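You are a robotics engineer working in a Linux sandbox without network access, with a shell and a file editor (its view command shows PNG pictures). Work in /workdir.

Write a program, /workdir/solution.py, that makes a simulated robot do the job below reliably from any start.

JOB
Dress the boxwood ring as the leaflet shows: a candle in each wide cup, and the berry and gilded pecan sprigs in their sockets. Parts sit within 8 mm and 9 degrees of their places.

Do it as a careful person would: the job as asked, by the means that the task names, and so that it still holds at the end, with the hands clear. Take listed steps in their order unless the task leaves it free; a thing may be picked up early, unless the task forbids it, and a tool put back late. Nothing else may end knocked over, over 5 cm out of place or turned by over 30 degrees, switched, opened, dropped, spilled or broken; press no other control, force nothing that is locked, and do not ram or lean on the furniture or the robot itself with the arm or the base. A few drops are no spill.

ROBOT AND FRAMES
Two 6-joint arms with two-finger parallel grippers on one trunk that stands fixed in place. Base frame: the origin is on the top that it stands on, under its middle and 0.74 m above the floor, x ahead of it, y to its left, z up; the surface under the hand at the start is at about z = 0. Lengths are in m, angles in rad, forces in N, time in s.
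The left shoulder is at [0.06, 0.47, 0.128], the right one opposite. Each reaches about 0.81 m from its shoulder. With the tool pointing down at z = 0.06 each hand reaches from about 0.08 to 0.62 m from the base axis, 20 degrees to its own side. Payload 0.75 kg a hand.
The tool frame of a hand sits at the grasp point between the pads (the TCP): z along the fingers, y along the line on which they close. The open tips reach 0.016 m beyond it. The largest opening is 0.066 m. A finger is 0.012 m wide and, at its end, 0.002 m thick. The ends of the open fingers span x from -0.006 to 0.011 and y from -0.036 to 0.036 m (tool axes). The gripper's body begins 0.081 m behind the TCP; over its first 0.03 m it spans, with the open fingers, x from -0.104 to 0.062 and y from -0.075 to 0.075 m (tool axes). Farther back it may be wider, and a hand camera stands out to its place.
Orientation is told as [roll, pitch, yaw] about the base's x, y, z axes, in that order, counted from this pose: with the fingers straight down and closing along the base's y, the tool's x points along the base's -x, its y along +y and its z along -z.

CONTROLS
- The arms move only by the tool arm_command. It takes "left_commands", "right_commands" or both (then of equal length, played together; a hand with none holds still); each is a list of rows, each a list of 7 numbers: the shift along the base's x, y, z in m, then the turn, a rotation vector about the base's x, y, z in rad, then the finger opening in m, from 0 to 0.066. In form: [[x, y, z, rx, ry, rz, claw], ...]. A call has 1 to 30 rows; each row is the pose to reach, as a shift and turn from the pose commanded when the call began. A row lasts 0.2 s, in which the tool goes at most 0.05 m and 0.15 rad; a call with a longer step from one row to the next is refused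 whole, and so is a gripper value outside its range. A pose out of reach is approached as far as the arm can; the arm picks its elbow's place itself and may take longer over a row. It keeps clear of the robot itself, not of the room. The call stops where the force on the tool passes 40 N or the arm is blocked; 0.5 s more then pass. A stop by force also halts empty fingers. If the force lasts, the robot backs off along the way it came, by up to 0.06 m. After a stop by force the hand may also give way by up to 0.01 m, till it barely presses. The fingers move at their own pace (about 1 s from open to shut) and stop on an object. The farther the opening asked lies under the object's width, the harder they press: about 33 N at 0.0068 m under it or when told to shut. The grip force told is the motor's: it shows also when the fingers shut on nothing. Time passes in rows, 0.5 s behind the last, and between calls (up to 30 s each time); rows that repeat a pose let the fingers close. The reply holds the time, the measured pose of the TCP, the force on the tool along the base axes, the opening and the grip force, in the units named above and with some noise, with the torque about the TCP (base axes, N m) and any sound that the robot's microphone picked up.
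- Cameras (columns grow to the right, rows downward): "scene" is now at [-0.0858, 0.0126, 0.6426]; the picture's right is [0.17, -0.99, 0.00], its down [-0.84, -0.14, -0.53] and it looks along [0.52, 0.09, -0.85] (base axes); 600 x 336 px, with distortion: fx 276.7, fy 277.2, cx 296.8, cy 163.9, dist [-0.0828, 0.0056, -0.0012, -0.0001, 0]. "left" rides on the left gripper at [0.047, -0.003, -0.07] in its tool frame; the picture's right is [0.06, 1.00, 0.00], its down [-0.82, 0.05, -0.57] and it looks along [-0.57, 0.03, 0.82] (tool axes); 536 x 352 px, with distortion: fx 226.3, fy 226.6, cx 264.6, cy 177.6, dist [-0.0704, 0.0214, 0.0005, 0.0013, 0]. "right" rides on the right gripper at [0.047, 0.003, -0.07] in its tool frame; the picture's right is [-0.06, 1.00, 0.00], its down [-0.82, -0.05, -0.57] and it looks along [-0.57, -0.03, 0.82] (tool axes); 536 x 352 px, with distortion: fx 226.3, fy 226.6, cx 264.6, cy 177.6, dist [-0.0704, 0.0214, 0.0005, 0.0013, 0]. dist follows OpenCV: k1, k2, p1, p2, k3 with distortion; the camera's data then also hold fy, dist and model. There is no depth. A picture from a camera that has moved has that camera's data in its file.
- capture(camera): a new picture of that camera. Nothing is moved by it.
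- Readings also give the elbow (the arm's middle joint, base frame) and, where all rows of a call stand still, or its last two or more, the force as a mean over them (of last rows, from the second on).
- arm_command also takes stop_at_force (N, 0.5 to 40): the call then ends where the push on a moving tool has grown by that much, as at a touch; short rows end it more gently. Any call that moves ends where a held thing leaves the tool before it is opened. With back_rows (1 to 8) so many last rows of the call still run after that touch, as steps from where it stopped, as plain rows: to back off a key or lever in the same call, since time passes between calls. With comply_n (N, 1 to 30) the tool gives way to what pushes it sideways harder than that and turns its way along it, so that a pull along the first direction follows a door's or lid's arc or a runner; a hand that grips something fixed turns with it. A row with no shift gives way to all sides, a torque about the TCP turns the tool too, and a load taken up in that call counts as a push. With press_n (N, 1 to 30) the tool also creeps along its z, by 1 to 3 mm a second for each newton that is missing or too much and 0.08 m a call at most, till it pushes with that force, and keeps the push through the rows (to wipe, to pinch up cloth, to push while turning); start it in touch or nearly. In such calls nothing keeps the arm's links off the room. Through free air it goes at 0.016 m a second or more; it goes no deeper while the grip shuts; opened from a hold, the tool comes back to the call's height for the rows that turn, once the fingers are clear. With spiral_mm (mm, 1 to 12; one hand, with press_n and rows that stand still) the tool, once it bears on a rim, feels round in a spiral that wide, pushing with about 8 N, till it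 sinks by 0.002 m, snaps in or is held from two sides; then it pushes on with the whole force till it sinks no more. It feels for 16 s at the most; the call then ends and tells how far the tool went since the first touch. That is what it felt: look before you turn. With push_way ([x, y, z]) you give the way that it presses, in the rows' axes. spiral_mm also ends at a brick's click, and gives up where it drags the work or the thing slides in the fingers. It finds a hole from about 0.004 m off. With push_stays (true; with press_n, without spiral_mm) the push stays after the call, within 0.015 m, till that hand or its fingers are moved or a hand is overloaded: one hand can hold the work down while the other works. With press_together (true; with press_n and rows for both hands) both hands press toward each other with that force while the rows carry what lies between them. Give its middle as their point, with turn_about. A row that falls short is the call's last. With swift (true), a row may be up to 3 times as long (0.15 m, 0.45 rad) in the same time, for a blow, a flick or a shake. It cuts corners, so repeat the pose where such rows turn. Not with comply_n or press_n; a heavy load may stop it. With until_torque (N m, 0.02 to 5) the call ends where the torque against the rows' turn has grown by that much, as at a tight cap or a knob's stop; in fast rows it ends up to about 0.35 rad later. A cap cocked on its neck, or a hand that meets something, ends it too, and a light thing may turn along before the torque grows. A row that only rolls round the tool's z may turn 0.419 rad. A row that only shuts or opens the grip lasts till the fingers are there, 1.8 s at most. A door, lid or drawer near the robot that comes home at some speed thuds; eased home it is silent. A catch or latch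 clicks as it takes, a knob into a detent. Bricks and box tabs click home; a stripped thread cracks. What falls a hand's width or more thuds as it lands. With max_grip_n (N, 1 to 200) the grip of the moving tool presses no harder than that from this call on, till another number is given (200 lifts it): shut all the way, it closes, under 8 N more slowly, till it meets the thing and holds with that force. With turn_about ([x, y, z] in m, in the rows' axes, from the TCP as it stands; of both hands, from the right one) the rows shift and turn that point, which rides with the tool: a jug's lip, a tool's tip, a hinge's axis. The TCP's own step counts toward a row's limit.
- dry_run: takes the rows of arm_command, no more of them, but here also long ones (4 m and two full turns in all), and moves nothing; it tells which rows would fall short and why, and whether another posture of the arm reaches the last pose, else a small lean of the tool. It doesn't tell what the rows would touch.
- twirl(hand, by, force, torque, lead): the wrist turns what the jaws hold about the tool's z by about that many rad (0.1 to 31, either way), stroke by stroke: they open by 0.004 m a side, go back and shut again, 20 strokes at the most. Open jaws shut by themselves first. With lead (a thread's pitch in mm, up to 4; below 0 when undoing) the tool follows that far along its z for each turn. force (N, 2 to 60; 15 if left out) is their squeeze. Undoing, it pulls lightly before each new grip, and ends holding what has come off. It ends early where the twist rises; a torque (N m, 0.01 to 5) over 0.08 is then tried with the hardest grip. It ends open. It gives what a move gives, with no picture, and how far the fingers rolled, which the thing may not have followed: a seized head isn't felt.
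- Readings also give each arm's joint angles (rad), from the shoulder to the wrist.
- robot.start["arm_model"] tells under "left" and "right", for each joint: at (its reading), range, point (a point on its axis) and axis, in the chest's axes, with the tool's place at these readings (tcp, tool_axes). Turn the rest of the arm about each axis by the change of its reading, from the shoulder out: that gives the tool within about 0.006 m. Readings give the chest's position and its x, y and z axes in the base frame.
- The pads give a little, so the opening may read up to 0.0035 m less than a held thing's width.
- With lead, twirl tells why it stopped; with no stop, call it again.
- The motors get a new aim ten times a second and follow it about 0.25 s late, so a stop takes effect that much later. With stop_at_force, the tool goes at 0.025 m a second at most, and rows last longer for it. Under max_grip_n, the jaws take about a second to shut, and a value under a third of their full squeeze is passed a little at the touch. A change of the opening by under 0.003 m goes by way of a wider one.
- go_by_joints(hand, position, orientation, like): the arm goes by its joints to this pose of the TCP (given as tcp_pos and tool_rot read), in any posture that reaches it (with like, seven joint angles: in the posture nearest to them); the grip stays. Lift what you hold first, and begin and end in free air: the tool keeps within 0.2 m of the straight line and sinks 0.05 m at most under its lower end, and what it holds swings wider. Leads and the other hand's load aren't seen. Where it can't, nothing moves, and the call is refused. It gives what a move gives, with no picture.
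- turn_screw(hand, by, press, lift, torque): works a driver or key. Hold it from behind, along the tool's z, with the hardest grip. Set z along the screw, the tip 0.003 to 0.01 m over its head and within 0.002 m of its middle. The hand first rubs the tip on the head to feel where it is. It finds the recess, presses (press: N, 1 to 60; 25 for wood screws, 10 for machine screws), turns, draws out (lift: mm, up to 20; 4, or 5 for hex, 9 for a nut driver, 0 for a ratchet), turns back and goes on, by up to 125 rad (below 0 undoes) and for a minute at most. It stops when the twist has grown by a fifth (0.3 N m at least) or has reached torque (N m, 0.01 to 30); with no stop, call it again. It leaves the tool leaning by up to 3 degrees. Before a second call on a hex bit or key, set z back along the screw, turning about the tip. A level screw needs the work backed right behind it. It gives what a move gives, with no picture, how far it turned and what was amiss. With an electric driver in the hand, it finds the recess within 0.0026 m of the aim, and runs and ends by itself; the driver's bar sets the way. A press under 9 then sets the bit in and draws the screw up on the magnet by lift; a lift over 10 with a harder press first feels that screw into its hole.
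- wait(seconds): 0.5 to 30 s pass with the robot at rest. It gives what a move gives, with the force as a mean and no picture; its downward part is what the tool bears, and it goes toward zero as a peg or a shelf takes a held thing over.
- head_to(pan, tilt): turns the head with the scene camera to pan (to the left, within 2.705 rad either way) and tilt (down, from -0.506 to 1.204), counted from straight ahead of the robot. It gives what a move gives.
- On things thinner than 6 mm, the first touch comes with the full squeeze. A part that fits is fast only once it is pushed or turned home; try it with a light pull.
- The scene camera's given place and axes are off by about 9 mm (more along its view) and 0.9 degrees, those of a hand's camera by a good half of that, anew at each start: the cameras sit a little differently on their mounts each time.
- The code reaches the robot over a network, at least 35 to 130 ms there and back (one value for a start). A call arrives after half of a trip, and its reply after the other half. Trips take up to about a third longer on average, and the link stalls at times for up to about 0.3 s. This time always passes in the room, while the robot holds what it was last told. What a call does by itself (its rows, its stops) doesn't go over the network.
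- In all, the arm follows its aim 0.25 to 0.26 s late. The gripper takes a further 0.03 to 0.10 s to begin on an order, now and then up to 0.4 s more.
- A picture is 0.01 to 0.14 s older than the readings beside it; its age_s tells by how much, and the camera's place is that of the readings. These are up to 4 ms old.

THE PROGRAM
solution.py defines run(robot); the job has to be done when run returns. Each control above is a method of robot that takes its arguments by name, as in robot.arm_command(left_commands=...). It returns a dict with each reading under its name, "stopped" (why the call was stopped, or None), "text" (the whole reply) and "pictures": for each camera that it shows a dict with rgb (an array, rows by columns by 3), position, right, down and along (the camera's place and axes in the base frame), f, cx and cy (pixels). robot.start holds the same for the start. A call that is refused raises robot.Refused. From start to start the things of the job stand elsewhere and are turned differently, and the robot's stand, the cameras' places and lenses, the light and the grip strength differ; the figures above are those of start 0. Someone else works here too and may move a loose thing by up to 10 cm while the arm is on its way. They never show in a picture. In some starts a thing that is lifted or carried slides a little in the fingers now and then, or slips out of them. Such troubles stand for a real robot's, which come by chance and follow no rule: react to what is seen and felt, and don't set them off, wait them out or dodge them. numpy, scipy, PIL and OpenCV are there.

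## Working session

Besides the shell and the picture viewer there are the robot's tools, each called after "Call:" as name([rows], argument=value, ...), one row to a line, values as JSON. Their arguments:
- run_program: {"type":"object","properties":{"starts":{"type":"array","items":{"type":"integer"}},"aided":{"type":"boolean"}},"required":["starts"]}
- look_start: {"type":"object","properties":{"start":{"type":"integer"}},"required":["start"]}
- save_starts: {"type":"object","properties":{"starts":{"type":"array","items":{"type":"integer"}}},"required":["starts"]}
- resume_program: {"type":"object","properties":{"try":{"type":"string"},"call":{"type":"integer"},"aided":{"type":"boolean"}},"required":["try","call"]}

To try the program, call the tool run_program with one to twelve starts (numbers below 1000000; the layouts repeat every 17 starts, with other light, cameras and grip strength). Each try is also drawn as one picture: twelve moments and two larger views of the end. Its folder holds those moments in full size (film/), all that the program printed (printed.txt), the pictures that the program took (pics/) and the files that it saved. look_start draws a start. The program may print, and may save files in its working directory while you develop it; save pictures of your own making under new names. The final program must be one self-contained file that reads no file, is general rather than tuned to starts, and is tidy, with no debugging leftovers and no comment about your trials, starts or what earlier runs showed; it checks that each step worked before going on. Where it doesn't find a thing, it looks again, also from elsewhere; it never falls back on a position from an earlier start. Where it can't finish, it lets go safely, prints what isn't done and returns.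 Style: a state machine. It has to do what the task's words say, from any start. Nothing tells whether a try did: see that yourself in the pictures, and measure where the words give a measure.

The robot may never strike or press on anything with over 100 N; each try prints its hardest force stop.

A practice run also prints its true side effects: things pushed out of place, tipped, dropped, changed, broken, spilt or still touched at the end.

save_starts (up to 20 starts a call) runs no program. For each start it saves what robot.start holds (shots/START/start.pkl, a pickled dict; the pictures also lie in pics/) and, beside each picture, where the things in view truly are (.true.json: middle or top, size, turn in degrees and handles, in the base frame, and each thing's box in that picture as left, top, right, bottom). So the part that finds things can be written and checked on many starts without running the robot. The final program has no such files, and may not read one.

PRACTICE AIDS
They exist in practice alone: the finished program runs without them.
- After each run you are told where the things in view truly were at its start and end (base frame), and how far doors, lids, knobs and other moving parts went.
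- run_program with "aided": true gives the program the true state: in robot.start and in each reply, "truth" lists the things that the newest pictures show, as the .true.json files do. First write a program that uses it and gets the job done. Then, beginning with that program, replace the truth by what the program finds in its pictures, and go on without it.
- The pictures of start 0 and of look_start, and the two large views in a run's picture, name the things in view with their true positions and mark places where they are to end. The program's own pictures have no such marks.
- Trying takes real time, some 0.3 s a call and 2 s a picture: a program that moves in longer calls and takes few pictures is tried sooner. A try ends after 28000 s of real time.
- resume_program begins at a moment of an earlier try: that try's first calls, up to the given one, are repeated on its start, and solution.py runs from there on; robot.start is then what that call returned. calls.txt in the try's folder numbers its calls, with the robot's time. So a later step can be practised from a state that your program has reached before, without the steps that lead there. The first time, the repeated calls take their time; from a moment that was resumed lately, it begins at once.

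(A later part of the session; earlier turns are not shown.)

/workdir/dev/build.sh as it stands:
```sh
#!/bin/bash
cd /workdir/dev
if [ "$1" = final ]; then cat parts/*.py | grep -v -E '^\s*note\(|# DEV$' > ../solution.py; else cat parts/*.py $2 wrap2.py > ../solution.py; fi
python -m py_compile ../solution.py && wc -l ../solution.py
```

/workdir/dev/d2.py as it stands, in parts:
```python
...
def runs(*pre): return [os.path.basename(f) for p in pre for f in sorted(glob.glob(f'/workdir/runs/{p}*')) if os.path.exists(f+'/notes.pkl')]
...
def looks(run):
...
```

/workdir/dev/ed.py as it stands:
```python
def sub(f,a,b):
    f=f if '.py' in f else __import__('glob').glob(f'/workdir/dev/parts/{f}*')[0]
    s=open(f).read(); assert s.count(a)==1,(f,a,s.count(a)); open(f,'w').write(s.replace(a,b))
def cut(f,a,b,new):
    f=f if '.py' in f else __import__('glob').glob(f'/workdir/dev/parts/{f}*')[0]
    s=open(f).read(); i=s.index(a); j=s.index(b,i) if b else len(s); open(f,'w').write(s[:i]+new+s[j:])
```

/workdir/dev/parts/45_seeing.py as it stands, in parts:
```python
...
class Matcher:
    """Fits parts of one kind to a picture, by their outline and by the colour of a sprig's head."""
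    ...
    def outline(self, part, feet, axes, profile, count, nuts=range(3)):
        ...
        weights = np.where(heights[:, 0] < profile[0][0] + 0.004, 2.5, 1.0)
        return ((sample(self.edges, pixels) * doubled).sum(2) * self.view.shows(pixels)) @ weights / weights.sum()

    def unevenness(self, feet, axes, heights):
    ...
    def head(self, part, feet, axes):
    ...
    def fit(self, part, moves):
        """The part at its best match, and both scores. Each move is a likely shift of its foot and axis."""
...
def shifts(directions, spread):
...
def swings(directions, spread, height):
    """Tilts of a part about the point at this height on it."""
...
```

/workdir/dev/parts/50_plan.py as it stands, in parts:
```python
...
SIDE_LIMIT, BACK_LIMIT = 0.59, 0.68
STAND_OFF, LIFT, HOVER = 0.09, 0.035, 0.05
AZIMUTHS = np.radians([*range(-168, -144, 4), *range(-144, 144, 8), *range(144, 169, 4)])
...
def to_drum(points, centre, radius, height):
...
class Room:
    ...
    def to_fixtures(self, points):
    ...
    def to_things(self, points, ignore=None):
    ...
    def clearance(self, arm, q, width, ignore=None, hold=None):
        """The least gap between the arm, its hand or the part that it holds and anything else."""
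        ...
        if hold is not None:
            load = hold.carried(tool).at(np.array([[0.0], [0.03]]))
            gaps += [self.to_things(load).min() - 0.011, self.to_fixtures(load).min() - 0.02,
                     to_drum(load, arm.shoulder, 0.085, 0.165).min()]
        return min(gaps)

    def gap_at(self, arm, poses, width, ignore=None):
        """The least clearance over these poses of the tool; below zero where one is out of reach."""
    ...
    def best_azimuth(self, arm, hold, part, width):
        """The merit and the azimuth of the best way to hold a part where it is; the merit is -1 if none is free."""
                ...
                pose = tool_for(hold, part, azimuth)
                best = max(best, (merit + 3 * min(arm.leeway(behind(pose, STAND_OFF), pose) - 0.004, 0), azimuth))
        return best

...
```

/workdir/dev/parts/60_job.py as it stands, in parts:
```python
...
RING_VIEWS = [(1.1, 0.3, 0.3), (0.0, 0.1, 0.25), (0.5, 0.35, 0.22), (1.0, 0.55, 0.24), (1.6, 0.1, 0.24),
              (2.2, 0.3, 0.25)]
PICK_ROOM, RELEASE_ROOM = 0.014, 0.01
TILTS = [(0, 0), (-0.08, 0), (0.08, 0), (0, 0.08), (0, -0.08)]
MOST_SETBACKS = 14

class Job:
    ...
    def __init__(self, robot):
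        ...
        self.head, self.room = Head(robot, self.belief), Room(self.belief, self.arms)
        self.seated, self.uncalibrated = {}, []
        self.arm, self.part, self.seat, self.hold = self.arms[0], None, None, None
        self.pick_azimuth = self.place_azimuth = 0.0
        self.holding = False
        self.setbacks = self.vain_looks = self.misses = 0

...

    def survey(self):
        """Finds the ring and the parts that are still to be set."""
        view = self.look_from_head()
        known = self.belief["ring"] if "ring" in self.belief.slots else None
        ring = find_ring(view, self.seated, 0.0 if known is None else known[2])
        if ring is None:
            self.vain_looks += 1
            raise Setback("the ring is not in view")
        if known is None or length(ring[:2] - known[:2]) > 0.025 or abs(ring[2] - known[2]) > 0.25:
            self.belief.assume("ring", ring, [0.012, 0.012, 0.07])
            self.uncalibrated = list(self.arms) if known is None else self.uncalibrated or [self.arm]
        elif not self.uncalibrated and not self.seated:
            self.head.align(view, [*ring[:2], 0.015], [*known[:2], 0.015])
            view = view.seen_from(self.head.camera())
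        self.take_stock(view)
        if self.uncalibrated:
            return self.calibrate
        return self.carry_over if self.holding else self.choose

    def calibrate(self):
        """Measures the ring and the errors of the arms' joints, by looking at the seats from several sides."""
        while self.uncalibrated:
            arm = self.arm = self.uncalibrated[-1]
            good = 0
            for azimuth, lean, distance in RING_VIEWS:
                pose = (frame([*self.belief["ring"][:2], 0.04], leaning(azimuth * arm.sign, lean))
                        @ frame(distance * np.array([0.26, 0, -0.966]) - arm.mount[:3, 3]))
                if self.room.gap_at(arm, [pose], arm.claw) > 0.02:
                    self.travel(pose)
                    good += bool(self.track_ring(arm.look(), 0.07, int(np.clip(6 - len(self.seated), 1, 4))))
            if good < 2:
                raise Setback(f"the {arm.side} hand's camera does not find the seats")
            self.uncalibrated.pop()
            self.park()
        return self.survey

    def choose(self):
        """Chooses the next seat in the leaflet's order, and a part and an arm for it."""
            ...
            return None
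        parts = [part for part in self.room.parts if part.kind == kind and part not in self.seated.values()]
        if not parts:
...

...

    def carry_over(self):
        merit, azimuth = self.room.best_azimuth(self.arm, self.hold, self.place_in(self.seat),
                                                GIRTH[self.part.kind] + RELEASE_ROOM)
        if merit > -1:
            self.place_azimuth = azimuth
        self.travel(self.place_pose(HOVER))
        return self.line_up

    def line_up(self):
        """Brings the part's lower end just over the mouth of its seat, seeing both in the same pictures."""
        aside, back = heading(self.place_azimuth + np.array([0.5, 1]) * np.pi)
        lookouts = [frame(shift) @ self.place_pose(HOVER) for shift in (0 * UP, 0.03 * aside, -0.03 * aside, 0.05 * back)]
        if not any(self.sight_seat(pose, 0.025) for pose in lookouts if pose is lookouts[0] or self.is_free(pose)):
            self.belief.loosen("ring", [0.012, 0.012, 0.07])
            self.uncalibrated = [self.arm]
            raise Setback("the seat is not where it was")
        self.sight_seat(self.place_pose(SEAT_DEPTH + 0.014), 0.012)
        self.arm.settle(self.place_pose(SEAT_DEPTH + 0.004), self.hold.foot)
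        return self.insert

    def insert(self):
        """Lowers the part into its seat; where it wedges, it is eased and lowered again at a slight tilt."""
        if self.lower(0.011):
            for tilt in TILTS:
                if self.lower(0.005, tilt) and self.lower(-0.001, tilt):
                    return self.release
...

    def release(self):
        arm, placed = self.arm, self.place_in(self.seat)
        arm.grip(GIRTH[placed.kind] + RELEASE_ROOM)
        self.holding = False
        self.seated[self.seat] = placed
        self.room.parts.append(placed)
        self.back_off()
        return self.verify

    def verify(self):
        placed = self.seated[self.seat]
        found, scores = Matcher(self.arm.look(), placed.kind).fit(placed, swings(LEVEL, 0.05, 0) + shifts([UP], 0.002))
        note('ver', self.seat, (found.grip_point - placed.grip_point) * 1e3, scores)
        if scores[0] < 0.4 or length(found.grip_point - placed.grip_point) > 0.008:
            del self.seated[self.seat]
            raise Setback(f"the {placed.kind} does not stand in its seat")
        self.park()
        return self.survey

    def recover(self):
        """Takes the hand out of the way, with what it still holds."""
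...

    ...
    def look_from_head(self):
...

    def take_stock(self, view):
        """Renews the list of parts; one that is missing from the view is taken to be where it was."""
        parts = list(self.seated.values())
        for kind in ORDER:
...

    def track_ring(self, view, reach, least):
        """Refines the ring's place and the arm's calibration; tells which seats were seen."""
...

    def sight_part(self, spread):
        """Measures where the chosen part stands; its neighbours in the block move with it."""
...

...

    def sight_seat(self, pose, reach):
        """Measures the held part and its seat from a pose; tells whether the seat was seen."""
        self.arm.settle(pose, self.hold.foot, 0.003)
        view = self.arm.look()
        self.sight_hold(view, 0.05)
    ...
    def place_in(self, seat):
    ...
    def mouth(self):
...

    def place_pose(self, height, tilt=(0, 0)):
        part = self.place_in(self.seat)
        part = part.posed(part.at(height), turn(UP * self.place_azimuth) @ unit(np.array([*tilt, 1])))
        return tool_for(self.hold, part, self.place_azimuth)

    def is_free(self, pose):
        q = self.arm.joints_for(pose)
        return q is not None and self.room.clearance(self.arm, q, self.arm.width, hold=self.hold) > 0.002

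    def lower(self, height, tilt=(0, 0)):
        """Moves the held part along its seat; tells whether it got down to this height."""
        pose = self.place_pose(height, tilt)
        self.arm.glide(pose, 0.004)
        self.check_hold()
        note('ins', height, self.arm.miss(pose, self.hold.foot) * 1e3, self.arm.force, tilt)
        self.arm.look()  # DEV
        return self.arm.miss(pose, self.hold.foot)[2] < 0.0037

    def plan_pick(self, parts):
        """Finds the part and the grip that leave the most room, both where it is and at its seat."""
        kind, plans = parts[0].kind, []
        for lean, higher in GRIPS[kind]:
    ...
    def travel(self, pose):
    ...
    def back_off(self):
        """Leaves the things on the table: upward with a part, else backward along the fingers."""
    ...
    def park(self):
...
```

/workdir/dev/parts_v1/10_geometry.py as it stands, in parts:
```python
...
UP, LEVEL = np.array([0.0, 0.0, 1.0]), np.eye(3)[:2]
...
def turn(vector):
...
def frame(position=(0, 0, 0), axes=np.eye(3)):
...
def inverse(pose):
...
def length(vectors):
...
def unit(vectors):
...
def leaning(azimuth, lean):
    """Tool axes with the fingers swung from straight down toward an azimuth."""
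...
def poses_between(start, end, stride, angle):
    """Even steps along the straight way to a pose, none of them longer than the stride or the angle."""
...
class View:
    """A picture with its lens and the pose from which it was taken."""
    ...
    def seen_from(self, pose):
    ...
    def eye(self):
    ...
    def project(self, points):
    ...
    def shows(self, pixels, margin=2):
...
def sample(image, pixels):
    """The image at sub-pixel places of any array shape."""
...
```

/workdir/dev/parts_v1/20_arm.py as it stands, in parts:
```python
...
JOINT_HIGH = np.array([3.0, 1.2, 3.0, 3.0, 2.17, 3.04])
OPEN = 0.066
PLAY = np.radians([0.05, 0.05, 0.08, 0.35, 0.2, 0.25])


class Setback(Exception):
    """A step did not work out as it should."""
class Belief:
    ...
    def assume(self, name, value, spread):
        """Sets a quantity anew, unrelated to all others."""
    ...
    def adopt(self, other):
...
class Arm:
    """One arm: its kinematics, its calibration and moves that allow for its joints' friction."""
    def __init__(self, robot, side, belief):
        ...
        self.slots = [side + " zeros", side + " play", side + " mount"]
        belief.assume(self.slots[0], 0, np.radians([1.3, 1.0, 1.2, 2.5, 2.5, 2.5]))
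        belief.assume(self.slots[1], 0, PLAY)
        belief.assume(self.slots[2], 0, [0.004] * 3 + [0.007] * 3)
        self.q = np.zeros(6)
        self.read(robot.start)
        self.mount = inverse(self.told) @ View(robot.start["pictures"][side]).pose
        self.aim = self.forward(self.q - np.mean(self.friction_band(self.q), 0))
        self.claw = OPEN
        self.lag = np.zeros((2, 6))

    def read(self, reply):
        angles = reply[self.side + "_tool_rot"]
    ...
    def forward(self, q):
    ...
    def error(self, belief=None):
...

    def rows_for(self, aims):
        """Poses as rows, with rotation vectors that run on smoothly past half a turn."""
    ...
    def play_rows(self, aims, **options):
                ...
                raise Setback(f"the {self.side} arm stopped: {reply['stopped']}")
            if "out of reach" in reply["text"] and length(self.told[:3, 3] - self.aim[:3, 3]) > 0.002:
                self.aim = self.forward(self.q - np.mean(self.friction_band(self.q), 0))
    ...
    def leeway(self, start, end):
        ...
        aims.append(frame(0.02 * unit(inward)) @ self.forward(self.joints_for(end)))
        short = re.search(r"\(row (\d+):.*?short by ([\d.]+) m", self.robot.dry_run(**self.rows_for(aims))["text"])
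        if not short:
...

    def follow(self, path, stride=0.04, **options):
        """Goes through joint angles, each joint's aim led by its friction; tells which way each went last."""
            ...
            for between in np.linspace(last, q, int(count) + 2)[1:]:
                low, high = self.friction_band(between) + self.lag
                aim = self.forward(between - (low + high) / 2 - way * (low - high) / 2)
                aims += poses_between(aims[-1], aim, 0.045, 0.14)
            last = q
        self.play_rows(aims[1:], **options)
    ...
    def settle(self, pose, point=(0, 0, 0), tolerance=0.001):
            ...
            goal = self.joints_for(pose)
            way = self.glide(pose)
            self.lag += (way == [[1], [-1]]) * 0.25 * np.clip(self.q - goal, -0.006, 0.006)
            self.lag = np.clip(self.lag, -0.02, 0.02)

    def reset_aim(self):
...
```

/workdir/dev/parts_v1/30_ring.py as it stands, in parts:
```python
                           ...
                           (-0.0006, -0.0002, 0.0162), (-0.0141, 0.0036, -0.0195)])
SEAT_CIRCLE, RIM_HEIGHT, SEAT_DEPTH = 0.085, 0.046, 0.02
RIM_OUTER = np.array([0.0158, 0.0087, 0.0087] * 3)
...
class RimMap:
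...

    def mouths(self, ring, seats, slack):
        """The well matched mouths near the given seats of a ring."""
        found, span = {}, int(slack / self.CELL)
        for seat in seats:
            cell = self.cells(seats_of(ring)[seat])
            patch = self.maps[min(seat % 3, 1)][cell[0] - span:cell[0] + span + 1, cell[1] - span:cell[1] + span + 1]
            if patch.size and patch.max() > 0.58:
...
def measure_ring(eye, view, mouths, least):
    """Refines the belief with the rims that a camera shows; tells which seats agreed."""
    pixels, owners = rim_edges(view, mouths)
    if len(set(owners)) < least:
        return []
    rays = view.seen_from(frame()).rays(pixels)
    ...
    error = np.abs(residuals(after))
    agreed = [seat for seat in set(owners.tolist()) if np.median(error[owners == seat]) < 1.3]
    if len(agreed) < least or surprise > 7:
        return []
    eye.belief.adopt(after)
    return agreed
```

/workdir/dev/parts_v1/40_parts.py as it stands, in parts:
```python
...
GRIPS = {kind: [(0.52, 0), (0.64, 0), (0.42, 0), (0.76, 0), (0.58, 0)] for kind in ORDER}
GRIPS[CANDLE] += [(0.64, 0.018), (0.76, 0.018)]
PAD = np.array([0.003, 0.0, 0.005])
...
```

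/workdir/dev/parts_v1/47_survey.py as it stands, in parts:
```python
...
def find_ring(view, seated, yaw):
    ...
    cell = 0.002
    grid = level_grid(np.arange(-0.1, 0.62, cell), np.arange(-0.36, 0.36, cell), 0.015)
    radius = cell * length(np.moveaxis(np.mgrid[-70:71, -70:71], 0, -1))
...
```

```bash
cd /workdir/dev; cat > e3.py <<'E'
from ed import *
# arm
sub('20','''        self.aim = self.forward(self.q - np.mean(self.friction_band(self.q), 0))
        self.claw = OPEN
        self.lag = np.zeros((2, 6))
''','''        self.claw, self.lag, self.fell_short = OPEN, np.zeros((2, 6)), False
        self.aim = self.aim_for(self.q)
''')
sub('20','''    def rows_for(self, aims):''','''    def aim_for(self, q, way=0):
        """The pose to command, so that joints which go this way come to rest at these angles."""
        low, high = self.friction_band(q) + self.lag
        return self.forward(q - (low + high) / 2 - way * (low - high) / 2)

    def rows_for(self, aims):''')
cut('20','''            if "out of reach" in reply["text"]''','''    def follow(''','''            self.fell_short = "out of reach" in reply["text"] and length((self.told - self.aim)[:3, 3]) > 0.002
            if self.fell_short:
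                self.aim = self.aim_for(self.q)
                return

    def leeway(self, start, end):
        """How far the controller would let the tool go on, down and toward the arm's base, after a way."""
        inward = (self.shoulder - end[:3, 3]) * [1, 1, 0]
        if length(inward) > 0.2:
            return LEEWAYS[-1]
        aims = [self.forward(q) for q in np.linspace(self.q, self.joints_for(start), 8)]
        aims += [frame(step * (unit(inward) - UP)) @ self.aim_for(self.joints_for(end)) for step in LEEWAYS]
        short = re.search(r"\\(row (\\d+):.*?short by ([\\d.]+) m", self.robot.dry_run(**self.rows_for(aims))["text"])
        return LEEWAYS[-1] if not short else LEEWAYS[max(int(short[1]) - 9, 0)] - 0.002

''')
sub('20','''                low, high = self.friction_band(between) + self.lag
                aim = self.forward(between - (low + high) / 2 - way * (low - high) / 2)
                aims += poses_between(aims[-1], aim, 0.045, 0.14)
''','''                aims += poses_between(aims[-1], self.aim_for(between, way), 0.045, 0.14)
''')
sub('20','''            way = self.glide(pose)
''','''            way = self.glide(pose)
            if self.fell_short:
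                break
''')
sub('20','''OPEN = 0.066
''','''OPEN = 0.066
LEEWAYS = np.arange(-0.01, 0.005, 0.002)
''')
sub('20',r'''re.search(r"\(row (\d+):.*?short by ([\d.]+) m", self''',r'''re.search(r"\(row (\d+):", self''')
sub('40','GRIPS[CANDLE] += [(0.64, 0.018), (0.76, 0.018)]','GRIPS[CANDLE] += [(lean, higher) for higher in (0.01, 0.015, 0.02) for lean in (0.58, 0.68)]')
sub('50','STAND_OFF, LIFT, HOVER = 0.09,','STAND_OFF, LIFT, HOVER = 0.07,')
sub('50','3 * min(arm.leeway(behind(pose, STAND_OFF), pose) - 0.004, 0)','2.5 * (arm.leeway(behind(pose, STAND_OFF), pose) - LEEWAYS[-1])')
sub('50','''            load = hold.carried(tool).at(np.array([[0.0], [0.03]]))
            gaps += [self.to_things(load).min() - 0.011, self.to_fixtures(load).min() - 0.02,
                     to_drum(load, arm.shoulder, 0.085, 0.165).min()]''','''            load = hold.carried(tool).at(np.array([[0.0], [0.03], [0.055]]))
            gaps += [(self.to_things(load) - [0.011, 0.011, GIRTH[hold.kind] / 2]).min(),
                     self.to_fixtures(load).min() - 0.02, to_drum(load, arm.shoulder, 0.085, 0.165).min()]''')
sub('45','''        return ((sample(self.edges, pixels) * doubled).sum(2) * self.view.shows(pixels)) @ weights / weights.sum()
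''','''        weights /= max(weights @ self.view.shows(self.view.project(part.at(heights) + offsets)), count / 2)
        return ((sample(self.edges, pixels) * doubled).sum(2) * self.view.shows(pixels)) @ weights
''')
# job
cut('60','    def survey(self):','    def choose(self):','''    def survey(self):
        """Finds the ring and the parts that are still to be set."""
        view, ring = self.sight_ring()
        if not self.calibrated:
            self.belief.assume("ring", ring, [0.012, 0.012, 0.07])
        elif length((ring - self.belief["ring"]) * [1, 1, SEAT_CIRCLE]) > 0.014:
            self.belief.assume("ring", ring, [0.005, 0.005, 0.05])
        self.take_stock(view)
        if not self.calibrated:
            return self.calibrate
        return self.carry_over if self.holding else self.choose

    def calibrate(self):
        """Measures the ring and the errors of the arms' joints, by looking at the seats from several sides."""
        before = self.belief["ring"]
        for arm in self.arms[::-1]:
            self.arm, good = arm, 0
            arm.forget_errors()
            for azimuth, lean, distance in RING_VIEWS:
                pose = (frame([*self.belief["ring"][:2], 0.04], leaning(azimuth * arm.sign, lean))
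                        @ frame(distance * np.array([0.26, 0, -0.966]) - arm.mount[:3, 3]))
                if self.room.gap_at(arm, [pose], arm.claw) > 0.02:
                    self.travel(pose)
                    good += self.track_ring(arm.look())
            if good < 2:
                raise Setback(f"the {arm.side} hand's camera does not find the seats")
            self.park()
        view, ring = self.sight_ring()
        if length(ring[:2] - before[:2]) > 0.008:
            raise Setback("the ring moved while it was measured")
        self.head.align(view, [*ring[:2], FOLIAGE_HEIGHT], [*self.belief["ring"][:2], FOLIAGE_HEIGHT])
        self.calibrated = True
        return self.survey

''')
sub('20','''        belief.assume(self.slots[0], 0, np.radians([1.3, 1.0, 1.2, 2.5, 2.5, 2.5]))
        belief.assume(self.slots[1], 0, PLAY)
''','''        self.forget_errors()
''')
sub('20','''    def read(self, reply):''','''    def forget_errors(self):
        self.belief.assume(self.slots[0], 0, np.radians([1.3, 1.0, 1.2, 2.5, 2.5, 2.5]))
        self.belief.assume(self.slots[1], 0, PLAY)

    def read(self, reply):''')
sub('47','np.arange(-0.36, 0.36, cell), 0.015)','np.arange(-0.36, 0.36, cell), FOLIAGE_HEIGHT)')
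sub('30','SEAT_CIRCLE, RIM_HEIGHT, SEAT_DEPTH = 0.085, 0.046, 0.02','SEAT_CIRCLE, RIM_HEIGHT, SEAT_DEPTH, FOLIAGE_HEIGHT = 0.085, 0.046, 0.02, 0.015')
sub('60','self.seated, self.uncalibrated = {}, []','self.seated = set()')
sub('60','self.holding = False\n        self.setbacks','self.calibrated = self.holding = False\n        self.setbacks')
cut('60','    def carry_over(self):','    def insert(self):','''    def carry_over(self):
        """Carries the part to where the hand's camera sees its seat, and from there over the seat."""
        merit, azimuth = self.room.best_azimuth(self.arm, self.hold, self.place_in(self.seat),
                                                GIRTH[self.part.kind] + RELEASE_ROOM)
        if merit > -1:
            self.place_azimuth = azimuth
        for pose in self.lookouts()[:3]:
            self.travel(pose)
            if self.sight_seat(0.025):
                break
        else:
            self.misses += 1
            if self.misses == 1:
                raise Setback("the seat is not in view")
        self.travel(self.place_pose(HOVER))
        return self.line_up

    def line_up(self):
        """Brings the part's lower end just over the mouth of its seat, seeing both in the same picture."""
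        self.arm.settle(self.place_pose(SEAT_DEPTH + 0.014), self.hold.foot, 0.003)
        self.sight_seat(0.012)
        self.arm.settle(self.place_pose(SEAT_DEPTH + 0.004), self.hold.foot)
        return self.insert

''')
cut('60','    def release(self):','    def recover(self):','''    def release(self):
        self.arm.grip(GIRTH[self.part.kind] + RELEASE_ROOM)
        self.holding = False
        self.room.parts.append(self.place_in(self.seat))
        self.back_off()
        return self.verify

    def verify(self):
        placed = self.place_in(self.seat)
        found, scores = Matcher(self.arm.look(), placed.kind).fit(placed, swings(LEVEL, 0.05, 0) + shifts([UP], 0.002))
        note('ver', self.seat, (found.grip_point - placed.grip_point) * 1e3, scores)
        if scores[0] < 0.4 or length(found.grip_point - placed.grip_point) > 0.013:
            raise Setback(f"the {placed.kind} does not stand in its seat")
        self.seated.add(self.seat)
        self.park()
        return self.survey

''')
sub('60','''    def take_stock(self, view):''','''    def sight_ring(self):
        view = self.look_from_head()
        ring = find_ring(view, self.seated, self.belief["ring"][2] if self.calibrated else 0.0)
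        if ring is None:
            self.vain_looks += 1
            raise Setback("the ring is not in view")
        return view, ring

    def take_stock(self, view):''')
sub('60','parts = list(self.seated.values())','parts = [self.place_in(seat) for seat in self.seated]')
sub('60','part not in self.seated.values()]','part.place != SEATED]')
cut('60','    def track_ring(','    def sight_part(','''    def track_ring(self, view):
        """Refines the ring's place and the arm's calibration; tells whether enough seats were seen."""
        ring, reach = self.belief["ring"], 0.07
        rims = RimMap(view, ring, reach)
        seen = rims.best_ring(ring[2] + np.linspace(-0.28, 0.28, 9), reach, 0.006)
        return measure_ring(self.arm, view, rims.mouths(seen, 0.008), 4)

''')
sub('30','''    def mouths(self, ring, seats, slack):
        """The well matched mouths near the given seats of a ring."""
        found, span = {}, int(slack / self.CELL)
        for seat in seats:
            cell = self.cells(seats_of(ring)[seat])
''','''    def mouths(self, ring, slack):
        """The well matched mouths near the seats of a ring."""
        found, span = {}, int(slack / self.CELL)
        for seat, cell in enumerate(self.cells(seats_of(ring))):
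''')
sub('30','tells which seats agreed."""','tells whether enough of them agreed."""')
sub('30','''    if len(set(owners)) < least:
        return []''','''    if len(set(owners)) < least:
        return False''')
sub('30','''    agreed = [seat for seat in set(owners.tolist()) if np.median(error[owners == seat]) < 1.3]
    if len(agreed) < least or surprise > 7:
        return []
    eye.belief.adopt(after)
    return agreed''','''    if sum(np.median(error[owners == seat]) < 1.3 for seat in set(owners)) < least or surprise > 7:
        return False
    eye.belief.adopt(after)
    return True''')
sub('60','''    def sight_seat(self, pose, reach):
        """Measures the held part and its seat from a pose; tells whether the seat was seen."""
        self.arm.settle(pose, self.hold.foot, 0.003)
''','''    def sight_seat(self, reach):
        """Measures the held part and its seat; tells whether the seat was seen."""
''')
cut('60','    def place_pose(self','    def lower(','''    def place_pose(self, height, tilt=(0, 0)):
        """The tool's pose with the held part this high over the floor of its seat; after misses, a little aside."""
        part, axes = self.place_in(self.seat), turn(UP * self.place_azimuth)
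        foot = part.at(height) + axes @ [*SIDESTEPS[self.misses % len(SIDESTEPS)], 0]
        return tool_for(self.hold, part.posed(foot, axes @ unit(np.array([*tilt, 1]))), self.place_azimuth)

    def lookouts(self):
        """Free poses near the seat from which the hand's camera sees it past the held part, the nearest first."""
        arm, poses = self.arm, []
        for shift in sorted(itertools.product((0, -0.03, -0.06, -0.1), (0, 0.035, -0.035), (0, 0.04)), key=length):
            pose = frame(turn(UP * self.place_azimuth) @ shift) @ self.place_pose(HOVER)
            q, view = arm.joints_for(pose, spare=0.02), arm.lens.seen_from(pose @ arm.camera_in_tool())
            sight = np.linspace(view.eye, self.mouth(), 30)
            if (q is not None and view.shows(view.project(self.mouth()), 30)
                    and all(part.distance(sight).min() > 0.003 for part in [*self.room.parts, self.hold.carried(pose)])
                    and self.room.clearance(arm, q, arm.width, hold=self.hold) > 0.006):
                poses.append(pose)
        note('lookouts', len(poses))
        return poses + [self.place_pose(HOVER)]

''')
sub('20','''        self.mount = inverse(self.told) @ View(robot.start["pictures"][side]).pose
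''','''        self.lens = View(robot.start["pictures"][side])
        self.mount = inverse(self.told) @ self.lens.pose
''')
sub('60','''MOST_SETBACKS = 14''','''SIDESTEPS = [(0, 0), (0, 0), (-0.003, 0), (0.003, 0), (0, 0), (0, 0.003), (0, -0.003), (-0.006, 0), (0.006, 0)]
MOST_SETBACKS = 14''')
E
python e3.py; ./build.sh dev; cat > t24.py <<'E'
from t20 import *
import builtins; builtins.note=lambda *a:0
Arm.leeway=lambda *a:0.004
for r in runs(*sys.argv[1:]):
    K=looks(r); out=[]
    idx=[i for i in K if 'hold' in K[i].tags and 'mouth' not in K[i].tags]
    for i in idx:
        j,L=job_at(r,i); kind=j.part.kind
        j.place_azimuth=j.room.best_azimuth(j.arm,j.hold,j.place_in(j.seat),GIRTH[kind]+0.01)[1]
        P=j.lookouts(); d=turn(-UP*j.place_azimuth)@(P[0]-P[-1])[:3,3]*100
        out.append(f'{j.seat}:{len(P)-1}({d[0]:.0f},{d[1]:.0f},{d[2]:.0f})')
    print(r,*out)
E
python t24.py 018_start1026 018_start1030 018_start13 018_start15
```

```text
1446 ../solution.py
018_start1026 1:10(-3,-0,0) 4:8(-3,3,0) 7:9(0,3,0) 2:7(-3,4,0) 8:6(0,3,0) 5:10(-3,0,0) 6:5(-3,3,0) 0:3(-3,-3,0) 3:1(-6,-3,0)
018_start1030 1:10(-3,0,0) 4:8(-3,-0,0) 7:9(0,0,0) 2:6(-3,-0,0) 8:4(-3,3,0) 5:9(-0,4,0) 6:5(-3,3,0) 0:3(-3,-3,0) 3:2(-6,-3,0)
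018_start13 1:10(-3,0,0) 4:10(-3,-0,0) 7:9(0,0,0) 2:5(-3,-4,0) 8:4(-3,-4,0) 5:10(-3,-0,0) 6:5(-3,4,0) 0:3(-3,-4,0) 3:4(-3,4,0)
018_start15 1:10(-3,0,0) 4:10(-3,0,0) 7:10(-3,-0,0) 2:6(-3,-0,0) 8:6(-0,4,0) 5:10(-3,-0,0) 6:5(-3,4,0) 0:3(-3,-4,0) 3:3(-3,-3,0)
```

Call:
run_program(starts=[2050,2067,2084,2101,2046,2063,2040,2042,2044,2045])

```text
start 2050: the program ran to its end; ended at 577 s after 605 calls; force stops 0; side effects: none; picture: runs/019_start2050/film.png
truly, at the start (base frame, m): boxwood ring middle [0.195, 0.009, 0.023], turned -91.0 degrees; berry sprig middle [0.112, -0.204, 0.046], turned -87.0 degrees; berry sprig middle [0.116, -0.278, 0.046], turned -87.0 degrees; berry sprig middle [0.12, -0.352, 0.046], turned -87.0 degrees; gilded pecan sprig middle [0.186, -0.2, 0.046], turned -87.0 degrees; gilded pecan sprig middle [0.19, -0.274, 0.046], turned -87.0 degrees; gilded pecan sprig middle [0.194, -0.348, 0.046], turned -87.0 degrees; short candle middle [0.132, 0.365, 0.055], turned -81.0 degrees; short candle middle [0.143, 0.298, 0.055], turned -81.0 degrees; short candle middle [0.154, 0.231, 0.055], turned -81.0 degrees; candle block middle [0.143, 0.298, 0.013], turned -81.0 degrees; sprig block middle [0.153, -0.276, 0.013], turned -87.0 degrees; candle ring leaflet middle [0.461, -0.065, 0.133], turned -84.0 degrees; cracker bridge middle [0.095, -0.74, 0.012], turned -84.0 degrees
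truly, at the end (base frame, m): boxwood ring middle [0.195, 0.009, 0.023], turned -91.0 degrees; berry sprig middle [0.262, 0.064, 0.064], turned -89.0 degrees; berry sprig middle [0.118, 0.04, 0.064], turned -5.0 degrees; berry sprig middle [0.209, -0.076, 0.064], turned 65.0 degrees; gilded pecan sprig middle [0.115, -0.019, 0.064], turned -69.0 degrees; gilded pecan sprig middle [0.26, -0.048, 0.064], turned -143.0 degrees; gilded pecan sprig middle [0.211, 0.094, 0.064], turned 169.0 degrees; short candle middle [0.153, 0.084, 0.073], turned 141.0 degrees; short candle middle [0.28, 0.008, 0.073], turned 176.0 degrees; short candle middle [0.152, -0.064, 0.073], turned -163.0 degrees; candle block middle [0.142, 0.301, 0.013], turned -81.0 degrees; sprig block middle [0.152, -0.277, 0.013], turned -87.0 degrees; candle ring leaflet middle [0.461, -0.065, 0.133], turned -84.0 degrees
458 approach: the fingers do not get round the candle

start 2067: the program ran to its end; ended at 568 s after 518 calls; force stops 0; side effects: none; picture: runs/019_start2067/film.png
truly, at the start (base frame, m): boxwood ring middle [0.195, 0.009, 0.023], turned -91.0 degrees; berry sprig middle [0.112, -0.204, 0.046], turned -87.0 degrees; berry sprig middle [0.116, -0.278, 0.046], turned -87.0 degrees; berry sprig middle [0.12, -0.352, 0.046], turned -87.0 degrees; gilded pecan sprig middle [0.186, -0.2, 0.046], turned -87.0 degrees; gilded pecan sprig middle [0.19, -0.274, 0.046], turned -87.0 degrees; gilded pecan sprig middle [0.194, -0.348, 0.046], turned -87.0 degrees; short candle middle [0.132, 0.365, 0.055], turned -81.0 degrees; short candle middle [0.143, 0.298, 0.055], turned -81.0 degrees; short candle middle [0.154, 0.231, 0.055], turned -81.0 degrees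; candle block middle [0.143, 0.298, 0.013], turned -81.0 degrees; sprig block middle [0.153, -0.276, 0.013], turned -87.0 degrees; candle ring leaflet middle [0.461, -0.065, 0.133], turned -84.0 degrees; cracker bridge middle [0.095, -0.74, 0.012], turned -84.0 degrees
truly, at the end (base frame, m): boxwood ring middle [0.195, 0.009, 0.023], turned -91.0 degrees; berry sprig middle [0.259, 0.062, 0.064], turned -97.0 degrees; berry sprig middle [0.117, 0.037, 0.064], turned -6.0 degrees; berry sprig middle [0.209, -0.074, 0.064], turned 83.0 degrees; gilded pecan sprig middle [0.115, -0.019, 0.064], turned -69.0 degrees; gilded pecan sprig middle [0.259, -0.046, 0.064], turned 0.0 degrees; gilded pecan sprig middle [0.209, 0.095, 0.064], turned 167.0 degrees; short candle middle [0.153, 0.083, 0.073], turned 125.0 degrees; short candle middle [0.28, 0.009, 0.073], turned -177.0 degrees; short candle middle [0.151, -0.064, 0.073], turned -164.0 degrees; candle block middle [0.142, 0.303, 0.013], turned -81.0 degrees; sprig block middle [0.153, -0.277, 0.013], turned -87.0 degrees; candle ring leaflet middle [0.461, -0.065, 0.133], turned -84.0 degrees

start 2084: the program ran to its end; ended at 520 s after 469 calls; force stops 0; side effects: none; picture: runs/019_start2084/film.png
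truly, at the start (base frame, m): boxwood ring middle [0.195, 0.009, 0.023], turned -91.0 degrees; berry sprig middle [0.112, -0.204, 0.046], turned -87.0 degrees; berry sprig middle [0.116, -0.278, 0.046], turned -87.0 degrees; berry sprig middle [0.12, -0.352, 0.046], turned -87.0 degrees; gilded pecan sprig middle [0.186, -0.2, 0.046], turned -87.0 degrees; gilded pecan sprig middle [0.19, -0.274, 0.046], turned -87.0 degrees; gilded pecan sprig middle [0.194, -0.348, 0.046], turned -87.0 degrees; short candle middle [0.132, 0.365, 0.055], turned -81.0 degrees; short candle middle [0.143, 0.298, 0.055], turned -81.0 degrees; short candle middle [0.154, 0.231, 0.055], turned -81.0 degrees; candle block middle [0.143, 0.298, 0.013], turned -81.0 degrees; sprig block middle [0.153, -0.276, 0.013], turned -87.0 degrees; candle ring leaflet middle [0.461, -0.065, 0.133], turned -84.0 degrees; cracker bridge middle [0.095, -0.74, 0.012], turned -84.0 degrees
truly, at the end (base frame, m): boxwood ring middle [0.195, 0.009, 0.023], turned -91.0 degrees; berry sprig middle [0.261, 0.064, 0.064], turned -89.0 degrees; berry sprig middle [0.116, 0.04, 0.064], turned -6.0 degrees; berry sprig middle [0.208, -0.076, 0.064], turned 61.0 degrees; gilded pecan sprig middle [0.115, -0.019, 0.064], turned -69.0 degrees; gilded pecan sprig middle [0.209, 0.092, 0.064], turned -166.0 degrees; gilded pecan sprig middle [0.261, -0.045, 0.064], turned -171.0 degrees; short candle middle [0.153, 0.083, 0.073], turned 123.0 degrees; short candle middle [0.281, 0.009, 0.073], turned 175.0 degrees; short candle middle [0.152, -0.064, 0.073], turned -172.0 degrees; candle block middle [0.143, 0.299, 0.013], turned -81.0 degrees; sprig block middle [0.152, -0.277, 0.013], turned -87.0 degrees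; candle ring leaflet middle [0.461, -0.065, 0.133], turned -84.0 degrees

start 2101: the program ran to its end; ended at 509 s after 495 calls; force stops 0; side effects: none; picture: runs/019_start2101/film.png
truly, at the start (base frame, m): boxwood ring middle [0.195, 0.009, 0.023], turned -91.0 degrees; berry sprig middle [0.112, -0.204, 0.046], turned -87.0 degrees; berry sprig middle [0.116, -0.278, 0.046], turned -87.0 degrees; berry sprig middle [0.12, -0.352, 0.046], turned -87.0 degrees; gilded pecan sprig middle [0.186, -0.2, 0.046], turned -87.0 degrees; gilded pecan sprig middle [0.19, -0.274, 0.046], turned -87.0 degrees; gilded pecan sprig middle [0.194, -0.348, 0.046], turned -87.0 degrees; short candle middle [0.132, 0.365, 0.055], turned -81.0 degrees; short candle middle [0.143, 0.298, 0.055], turned -81.0 degrees; short candle middle [0.154, 0.231, 0.055], turned -81.0 degrees; candle block middle [0.143, 0.298, 0.013], turned -81.0 degrees; sprig block middle [0.153, -0.276, 0.013], turned -87.0 degrees; candle ring leaflet middle [0.461, -0.065, 0.133], turned -84.0 degrees; cracker bridge middle [0.095, -0.74, 0.012], turned -84.0 degrees
truly, at the end (base frame, m): boxwood ring middle [0.195, 0.009, 0.023], turned -91.0 degrees; berry sprig middle [0.261, 0.065, 0.064], turned -88.0 degrees; berry sprig middle [0.115, 0.04, 0.064], turned -6.0 degrees; berry sprig middle [0.211, -0.073, 0.064], turned 66.0 degrees; gilded pecan sprig middle [0.115, -0.017, 0.064], turned -69.0 degrees; gilded pecan sprig middle [0.211, 0.093, 0.064], turned -166.0 degrees; gilded pecan sprig middle [0.26, -0.046, 0.064], turned -171.0 degrees; short candle middle [0.153, 0.084, 0.073], turned 121.0 degrees; short candle middle [0.28, 0.008, 0.073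], turned -168.0 degrees; short candle middle [0.152, -0.064, 0.073], turned -172.0 degrees; candle block middle [0.143, 0.301, 0.013], turned -81.0 degrees; sprig block middle [0.152, -0.276, 0.013], turned -87.0 degrees; candle ring leaflet middle [0.461, -0.065, 0.133], turned -84.0 degrees

start 2046: the program ran to its end; ended at 437 s after 309 calls; force stops 0; side effects: none; picture: runs/019_start2046/film.png
truly, at the start (base frame, m): boxwood ring middle [0.27, 0.007, 0.023], turned -78.0 degrees; berry sprig middle [0.215, -0.238, 0.046], turned -98.0 degrees; berry sprig middle [0.206, -0.312, 0.046], turned -98.0 degrees; berry sprig middle [0.196, -0.385, 0.046], turned -98.0 degrees; gilded pecan sprig middle [0.289, -0.248, 0.046], turned -98.0 degrees; gilded pecan sprig middle [0.279, -0.322, 0.046], turned -98.0 degrees; gilded pecan sprig middle [0.269, -0.395, 0.046], turned -98.0 degrees; short candle middle [0.122, 0.352, 0.055], turned -61.0 degrees; short candle middle [0.155, 0.293, 0.055], turned -61.0 degrees; short candle middle [0.187, 0.233, 0.055], turned -61.0 degrees; sprig block middle [0.242, -0.317, 0.013], turned -98.0 degrees; candle ring leaflet middle [0.558, -0.046, 0.133], turned -96.0 degrees; candle block middle [0.155, 0.293, 0.013], turned -61.0 degrees
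truly, at the end (base frame, m): boxwood ring middle [0.27, 0.007, 0.023], turned -78.0 degrees; berry sprig middle [0.322, 0.075, 0.064], turned -103.0 degrees; berry sprig middle [0.186, 0.019, 0.064], turned -3.0 degrees; berry sprig middle [0.301, -0.073, 0.064], turned 40.0 degrees; gilded pecan sprig middle [0.348, -0.032, 0.064], turned -89.0 degrees; gilded pecan sprig middle [0.258, 0.046, 0.029], turned 109.0 degrees; gilded pecan sprig middle [0.266, 0.092, 0.064], turned -103.0 degrees; short candle middle [0.122, 0.352, 0.055], turned -61.0 degrees; short candle middle [0.155, 0.293, 0.055], turned -61.0 degrees; short candle middle [0.187, 0.233, 0.055], turned -61.0 degrees; sprig block middle [0.242, -0.318, 0.013], turned -98.0 degrees; candle block middle [0.155, 0.293, 0.013], turned -61.0 degrees
210 verify: the gilded pecan sprig does not stand in its seat
234 carry_over: the seat is not in view
262 choose: no gilded pecan sprig is in view
266 choose: no gilded pecan sprig is in view
270 choose: no gilded pecan sprig is in view
274 choose: no gilded pecan sprig is in view
278 choose: no gilded pecan sprig is in view
282 choose: no gilded pecan sprig is in view
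286 choose: no gilded pecan sprig is in view
290 choose: no gilded pecan sprig is in view
294 choose: no gilded pecan sprig is in view
298 choose: no gilded pecan sprig is in view
302 choose: no gilded pecan sprig is in view
306 choose: no gilded pecan sprig is in view
309 Not done: 1 of 3 seats lack their gilded pecan sprig.
309 Not done: 3 of 3 seats lack their candle.

start 2063: the program ran to its end; ended at 522 s after 400 calls; force stops 0; side effects: none; picture: runs/019_start2063/film.png
truly, at the start (base frame, m): boxwood ring middle [0.27, 0.007, 0.023], turned -78.0 degrees; berry sprig middle [0.215, -0.238, 0.046], turned -98.0 degrees; berry sprig middle [0.206, -0.312, 0.046], turned -98.0 degrees; berry sprig middle [0.196, -0.385, 0.046], turned -98.0 degrees; gilded pecan sprig middle [0.289, -0.248, 0.046], turned -98.0 degrees; gilded pecan sprig middle [0.279, -0.322, 0.046], turned -98.0 degrees; gilded pecan sprig middle [0.269, -0.395, 0.046], turned -98.0 degrees; short candle middle [0.122, 0.352, 0.055], turned -61.0 degrees; short candle middle [0.155, 0.293, 0.055], turned -61.0 degrees; short candle middle [0.187, 0.233, 0.055], turned -61.0 degrees; candle ring leaflet middle [0.558, -0.046, 0.133], turned -96.0 degrees; sprig block middle [0.242, -0.317, 0.013], turned -98.0 degrees; candle block middle [0.155, 0.293, 0.013], turned -61.0 degrees
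truly, at the end (base frame, m): boxwood ring middle [0.27, 0.007, 0.023], turned -78.0 degrees; berry sprig middle [0.322, 0.073, 0.064], turned -90.0 degrees; berry sprig middle [0.188, 0.017, 0.064], turned -25.0 degrees; berry sprig middle [0.304, -0.07, 0.064], turned 43.0 degrees; gilded pecan sprig middle [0.199, -0.037, 0.064], turned -69.0 degrees; gilded pecan sprig middle [0.266, 0.094, 0.064], turned -142.0 degrees; gilded pecan sprig middle [0.346, -0.032, 0.064], turned -83.0 degrees; short candle middle [0.213, 0.07, 0.073], turned 50.0 degrees; short candle middle [0.353, 0.025, 0.073], turned -144.0 degrees; short candle middle [0.245, -0.074, 0.073], turned -134.0 degrees; sprig block middle [0.241, -0.317, 0.013], turned -98.0 degrees; candle block middle [0.154, 0.294, 0.013], turned -61.0 degrees

start 2040: the program ran to its end; ended at 478 s after 356 calls; force stops 0; side effects: none; picture: runs/019_start2040/film.png
truly, at the start (base frame, m): boxwood ring middle [0.256, 0.002, 0.023], turned -95.0 degrees; berry sprig middle [0.264, -0.256, 0.046], turned -64.0 degrees; berry sprig middle [0.297, -0.322, 0.046], turned -64.0 degrees; berry sprig middle [0.33, -0.388, 0.046], turned -64.0 degrees; gilded pecan sprig middle [0.33, -0.223, 0.046], turned -64.0 degrees; gilded pecan sprig middle [0.363, -0.289, 0.046], turned -64.0 degrees; gilded pecan sprig middle [0.396, -0.355, 0.046], turned -64.0 degrees; short candle middle [0.296, 0.322, 0.055], turned -68.0 degrees; short candle middle [0.322, 0.259, 0.055], turned -68.0 degrees; short candle middle [0.348, 0.196, 0.055], turned -68.0 degrees; sprig block middle [0.33, -0.305, 0.013], turned -64.0 degrees; candle ring leaflet middle [0.546, 0.084, 0.133], turned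 -88.0 degrees; candle block middle [0.322, 0.259, 0.013], turned -68.0 degrees
truly, at the end (base frame, m): boxwood ring middle [0.256, 0.002, 0.023], turned -95.0 degrees; berry sprig middle [0.263, -0.084, 0.064], turned -49.0 degrees; berry sprig middle [0.182, 0.038, 0.064], turned -19.0 degrees; berry sprig middle [0.327, 0.053, 0.064], turned -26.0 degrees; gilded pecan sprig middle [0.174, -0.019, 0.064], turned -31.0 degrees; gilded pecan sprig middle [0.276, 0.085, 0.064], turned -89.0 degrees; gilded pecan sprig middle [0.316, -0.058, 0.064], turned -64.0 degrees; short candle middle [0.207, -0.068, 0.073], turned -31.0 degrees; short candle middle [0.221, 0.08, 0.073], turned -64.0 degrees; short candle middle [0.342, -0.006, 0.073], turned -36.0 degrees; sprig block middle [0.329, -0.306, 0.013], turned -63.0 degrees; candle block middle [0.321, 0.26, 0.013], turned -67.0 degrees; candle ring leaflet middle [0.546, 0.084, 0.133], turned -88.0 degrees

start 2042: the program ran to its end; ended at 457 s after 380 calls; force stops 0; side effects: none; picture: runs/019_start2042/film.png
truly, at the start (base frame, m): boxwood ring middle [0.306, 0.026, 0.023], turned -95.0 degrees; berry sprig middle [0.209, -0.183, 0.046], turned -106.0 degrees; berry sprig middle [0.189, -0.254, 0.046], turned -106.0 degrees; berry sprig middle [0.168, -0.325, 0.046], turned -106.0 degrees; gilded pecan sprig middle [0.28, -0.204, 0.046], turned -106.0 degrees; gilded pecan sprig middle [0.26, -0.275, 0.046], turned -106.0 degrees; gilded pecan sprig middle [0.239, -0.346, 0.046], turned -106.0 degrees; short candle middle [0.251, 0.366, 0.055], turned -86.0 degrees; short candle middle [0.255, 0.298, 0.055], turned -86.0 degrees; short candle middle [0.26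, 0.23, 0.055], turned -86.0 degrees; sprig block middle [0.224, -0.264, 0.013], turned -106.0 degrees; candle ring leaflet middle [0.589, -0.025, 0.133], turned -88.0 degrees; candle block middle [0.255, 0.298, 0.013], turned -86.0 degrees
truly, at the end (base frame, m): boxwood ring middle [0.306, 0.026, 0.023], turned -95.0 degrees; berry sprig middle [0.229, 0.062, 0.064], turned -88.0 degrees; berry sprig middle [0.376, 0.073, 0.064], turned -96.0 degrees; berry sprig middle [0.314, -0.059, 0.064], turned -36.0 degrees; gilded pecan sprig middle [0.225, 0.004, 0.064], turned -85.0 degrees; gilded pecan sprig middle [0.327, 0.109, 0.064], turned -133.0 degrees; gilded pecan sprig middle [0.365, -0.035, 0.064], turned -150.0 degrees; short candle middle [0.391, 0.02, 0.073], turned -79.0 degrees; short candle middle [0.258, -0.044, 0.073], turned -24.0 degrees; short candle middle [0.271, 0.103, 0.073], turned -48.0 degrees; candle block middle [0.255, 0.299, 0.013], turned -86.0 degrees; sprig block middle [0.224, -0.265, 0.013], turned -106.0 degrees; cracker bridge middle [0.145, -0.69, 0.012], turned -84.0 degrees

start 2044: the program ran to its end; ended at 477 s after 367 calls; force stops 0; side effects: none; picture: runs/019_start2044/film.png
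truly, at the start (base frame, m): boxwood ring middle [0.241, 0.004, 0.023], turned -102.0 degrees; berry sprig middle [0.236, -0.241, 0.046], turned -86.0 degrees; berry sprig middle [0.241, -0.315, 0.046], turned -86.0 degrees; berry sprig middle [0.246, -0.389, 0.046], turned -86.0 degrees; gilded pecan sprig middle [0.309, -0.236, 0.046], turned -86.0 degrees; gilded pecan sprig middle [0.315, -0.31, 0.046], turned -86.0 degrees; gilded pecan sprig middle [0.32, -0.383, 0.046], turned -86.0 degrees; short candle middle [0.292, 0.337, 0.055], turned -68.0 degrees; short candle middle [0.317, 0.274, 0.055], turned -68.0 degrees; short candle middle [0.342, 0.21, 0.055], turned -68.0 degrees; candle ring leaflet middle [0.542, -0.007, 0.133], turned -87.0 degrees; candle block middle [0.317, 0.274, 0.013], turned -68.0 degrees; sprig block middle [0.278, -0.312, 0.013], turned -86.0 degrees
truly, at the end (base frame, m): boxwood ring middle [0.241, 0.004, 0.023], turned -102.0 degrees; berry sprig middle [0.316, 0.044, 0.064], turned -91.0 degrees; berry sprig middle [0.169, 0.048, 0.064], turned 14.0 degrees; berry sprig middle [0.238, -0.083, 0.064], turned 11.0 degrees; gilded pecan sprig middle [0.292, -0.064, 0.064], turned 35.0 degrees; gilded pecan sprig middle [0.271, 0.082, 0.064], turned -169.0 degrees; gilded pecan sprig middle [0.156, -0.007, 0.064], turned -25.0 degrees; short candle middle [0.324, -0.014, 0.073], turned -62.0 degrees; short candle middle [0.215, 0.085, 0.073], turned -67.0 degrees; short candle middle [0.183, -0.058, 0.073], turned -113.0 degrees; sprig block middle [0.277, -0.313, 0.013], turned -86.0 degrees; candle block middle [0.317, 0.274, 0.013], turned -68.0 degrees

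start 2045: the program ran to its end; ended at 479 s after 363 calls; force stops 0; side effects: none; picture: runs/019_start2045/film.png
truly, at the start (base frame, m): boxwood ring middle [0.282, 0.012, 0.023], turned -87.0 degrees; berry sprig middle [0.181, -0.224, 0.046], turned -68.0 degrees; berry sprig middle [0.209, -0.292, 0.046], turned -68.0 degrees; berry sprig middle [0.237, -0.361, 0.046], turned -68.0 degrees; gilded pecan sprig middle [0.249, -0.196, 0.046], turned -68.0 degrees; gilded pecan sprig middle [0.277, -0.264, 0.046], turned -68.0 degrees; gilded pecan sprig middle [0.305, -0.332, 0.046], turned -68.0 degrees; short candle middle [0.234, 0.338, 0.055], turned -113.0 degrees; short candle middle [0.208, 0.275, 0.055], turned -113.0 degrees; short candle middle [0.181, 0.213, 0.055], turned -113.0 degrees; candle ring leaflet middle [0.528, -0.059, 0.133], turned -88.0 degrees; sprig block middle [0.243, -0.278, 0.013], turned -68.0 degrees; candle block middle [0.208, 0.275, 0.013], turned -113.0 degrees
truly, at the end (base frame, m): boxwood ring middle [0.282, 0.012, 0.023], turned -87.0 degrees; berry sprig middle [0.345, 0.073, 0.064], turned -94.0 degrees; berry sprig middle [0.201, 0.037, 0.064], turned 12.0 degrees; berry sprig middle [0.304, -0.071, 0.064], turned -97.0 degrees; gilded pecan sprig middle [0.204, -0.024, 0.064], turned -51.0 degrees; gilded pecan sprig middle [0.351, -0.038, 0.064], turned -88.0 degrees; gilded pecan sprig middle [0.292, 0.096, 0.064], turned -102.0 degrees; short candle middle [0.244, -0.064, 0.073], turned -98.0 degrees; short candle middle [0.236, 0.083, 0.073], turned -37.0 degrees; short candle middle [0.367, 0.016, 0.073], turned -159.0 degrees; sprig block middle [0.242, -0.279, 0.013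], turned -68.0 degrees; candle block middle [0.207, 0.276, 0.013], turned -113.0 degrees; candle ring leaflet middle [0.528, -0.059, 0.133], turned -88.0 degrees
```

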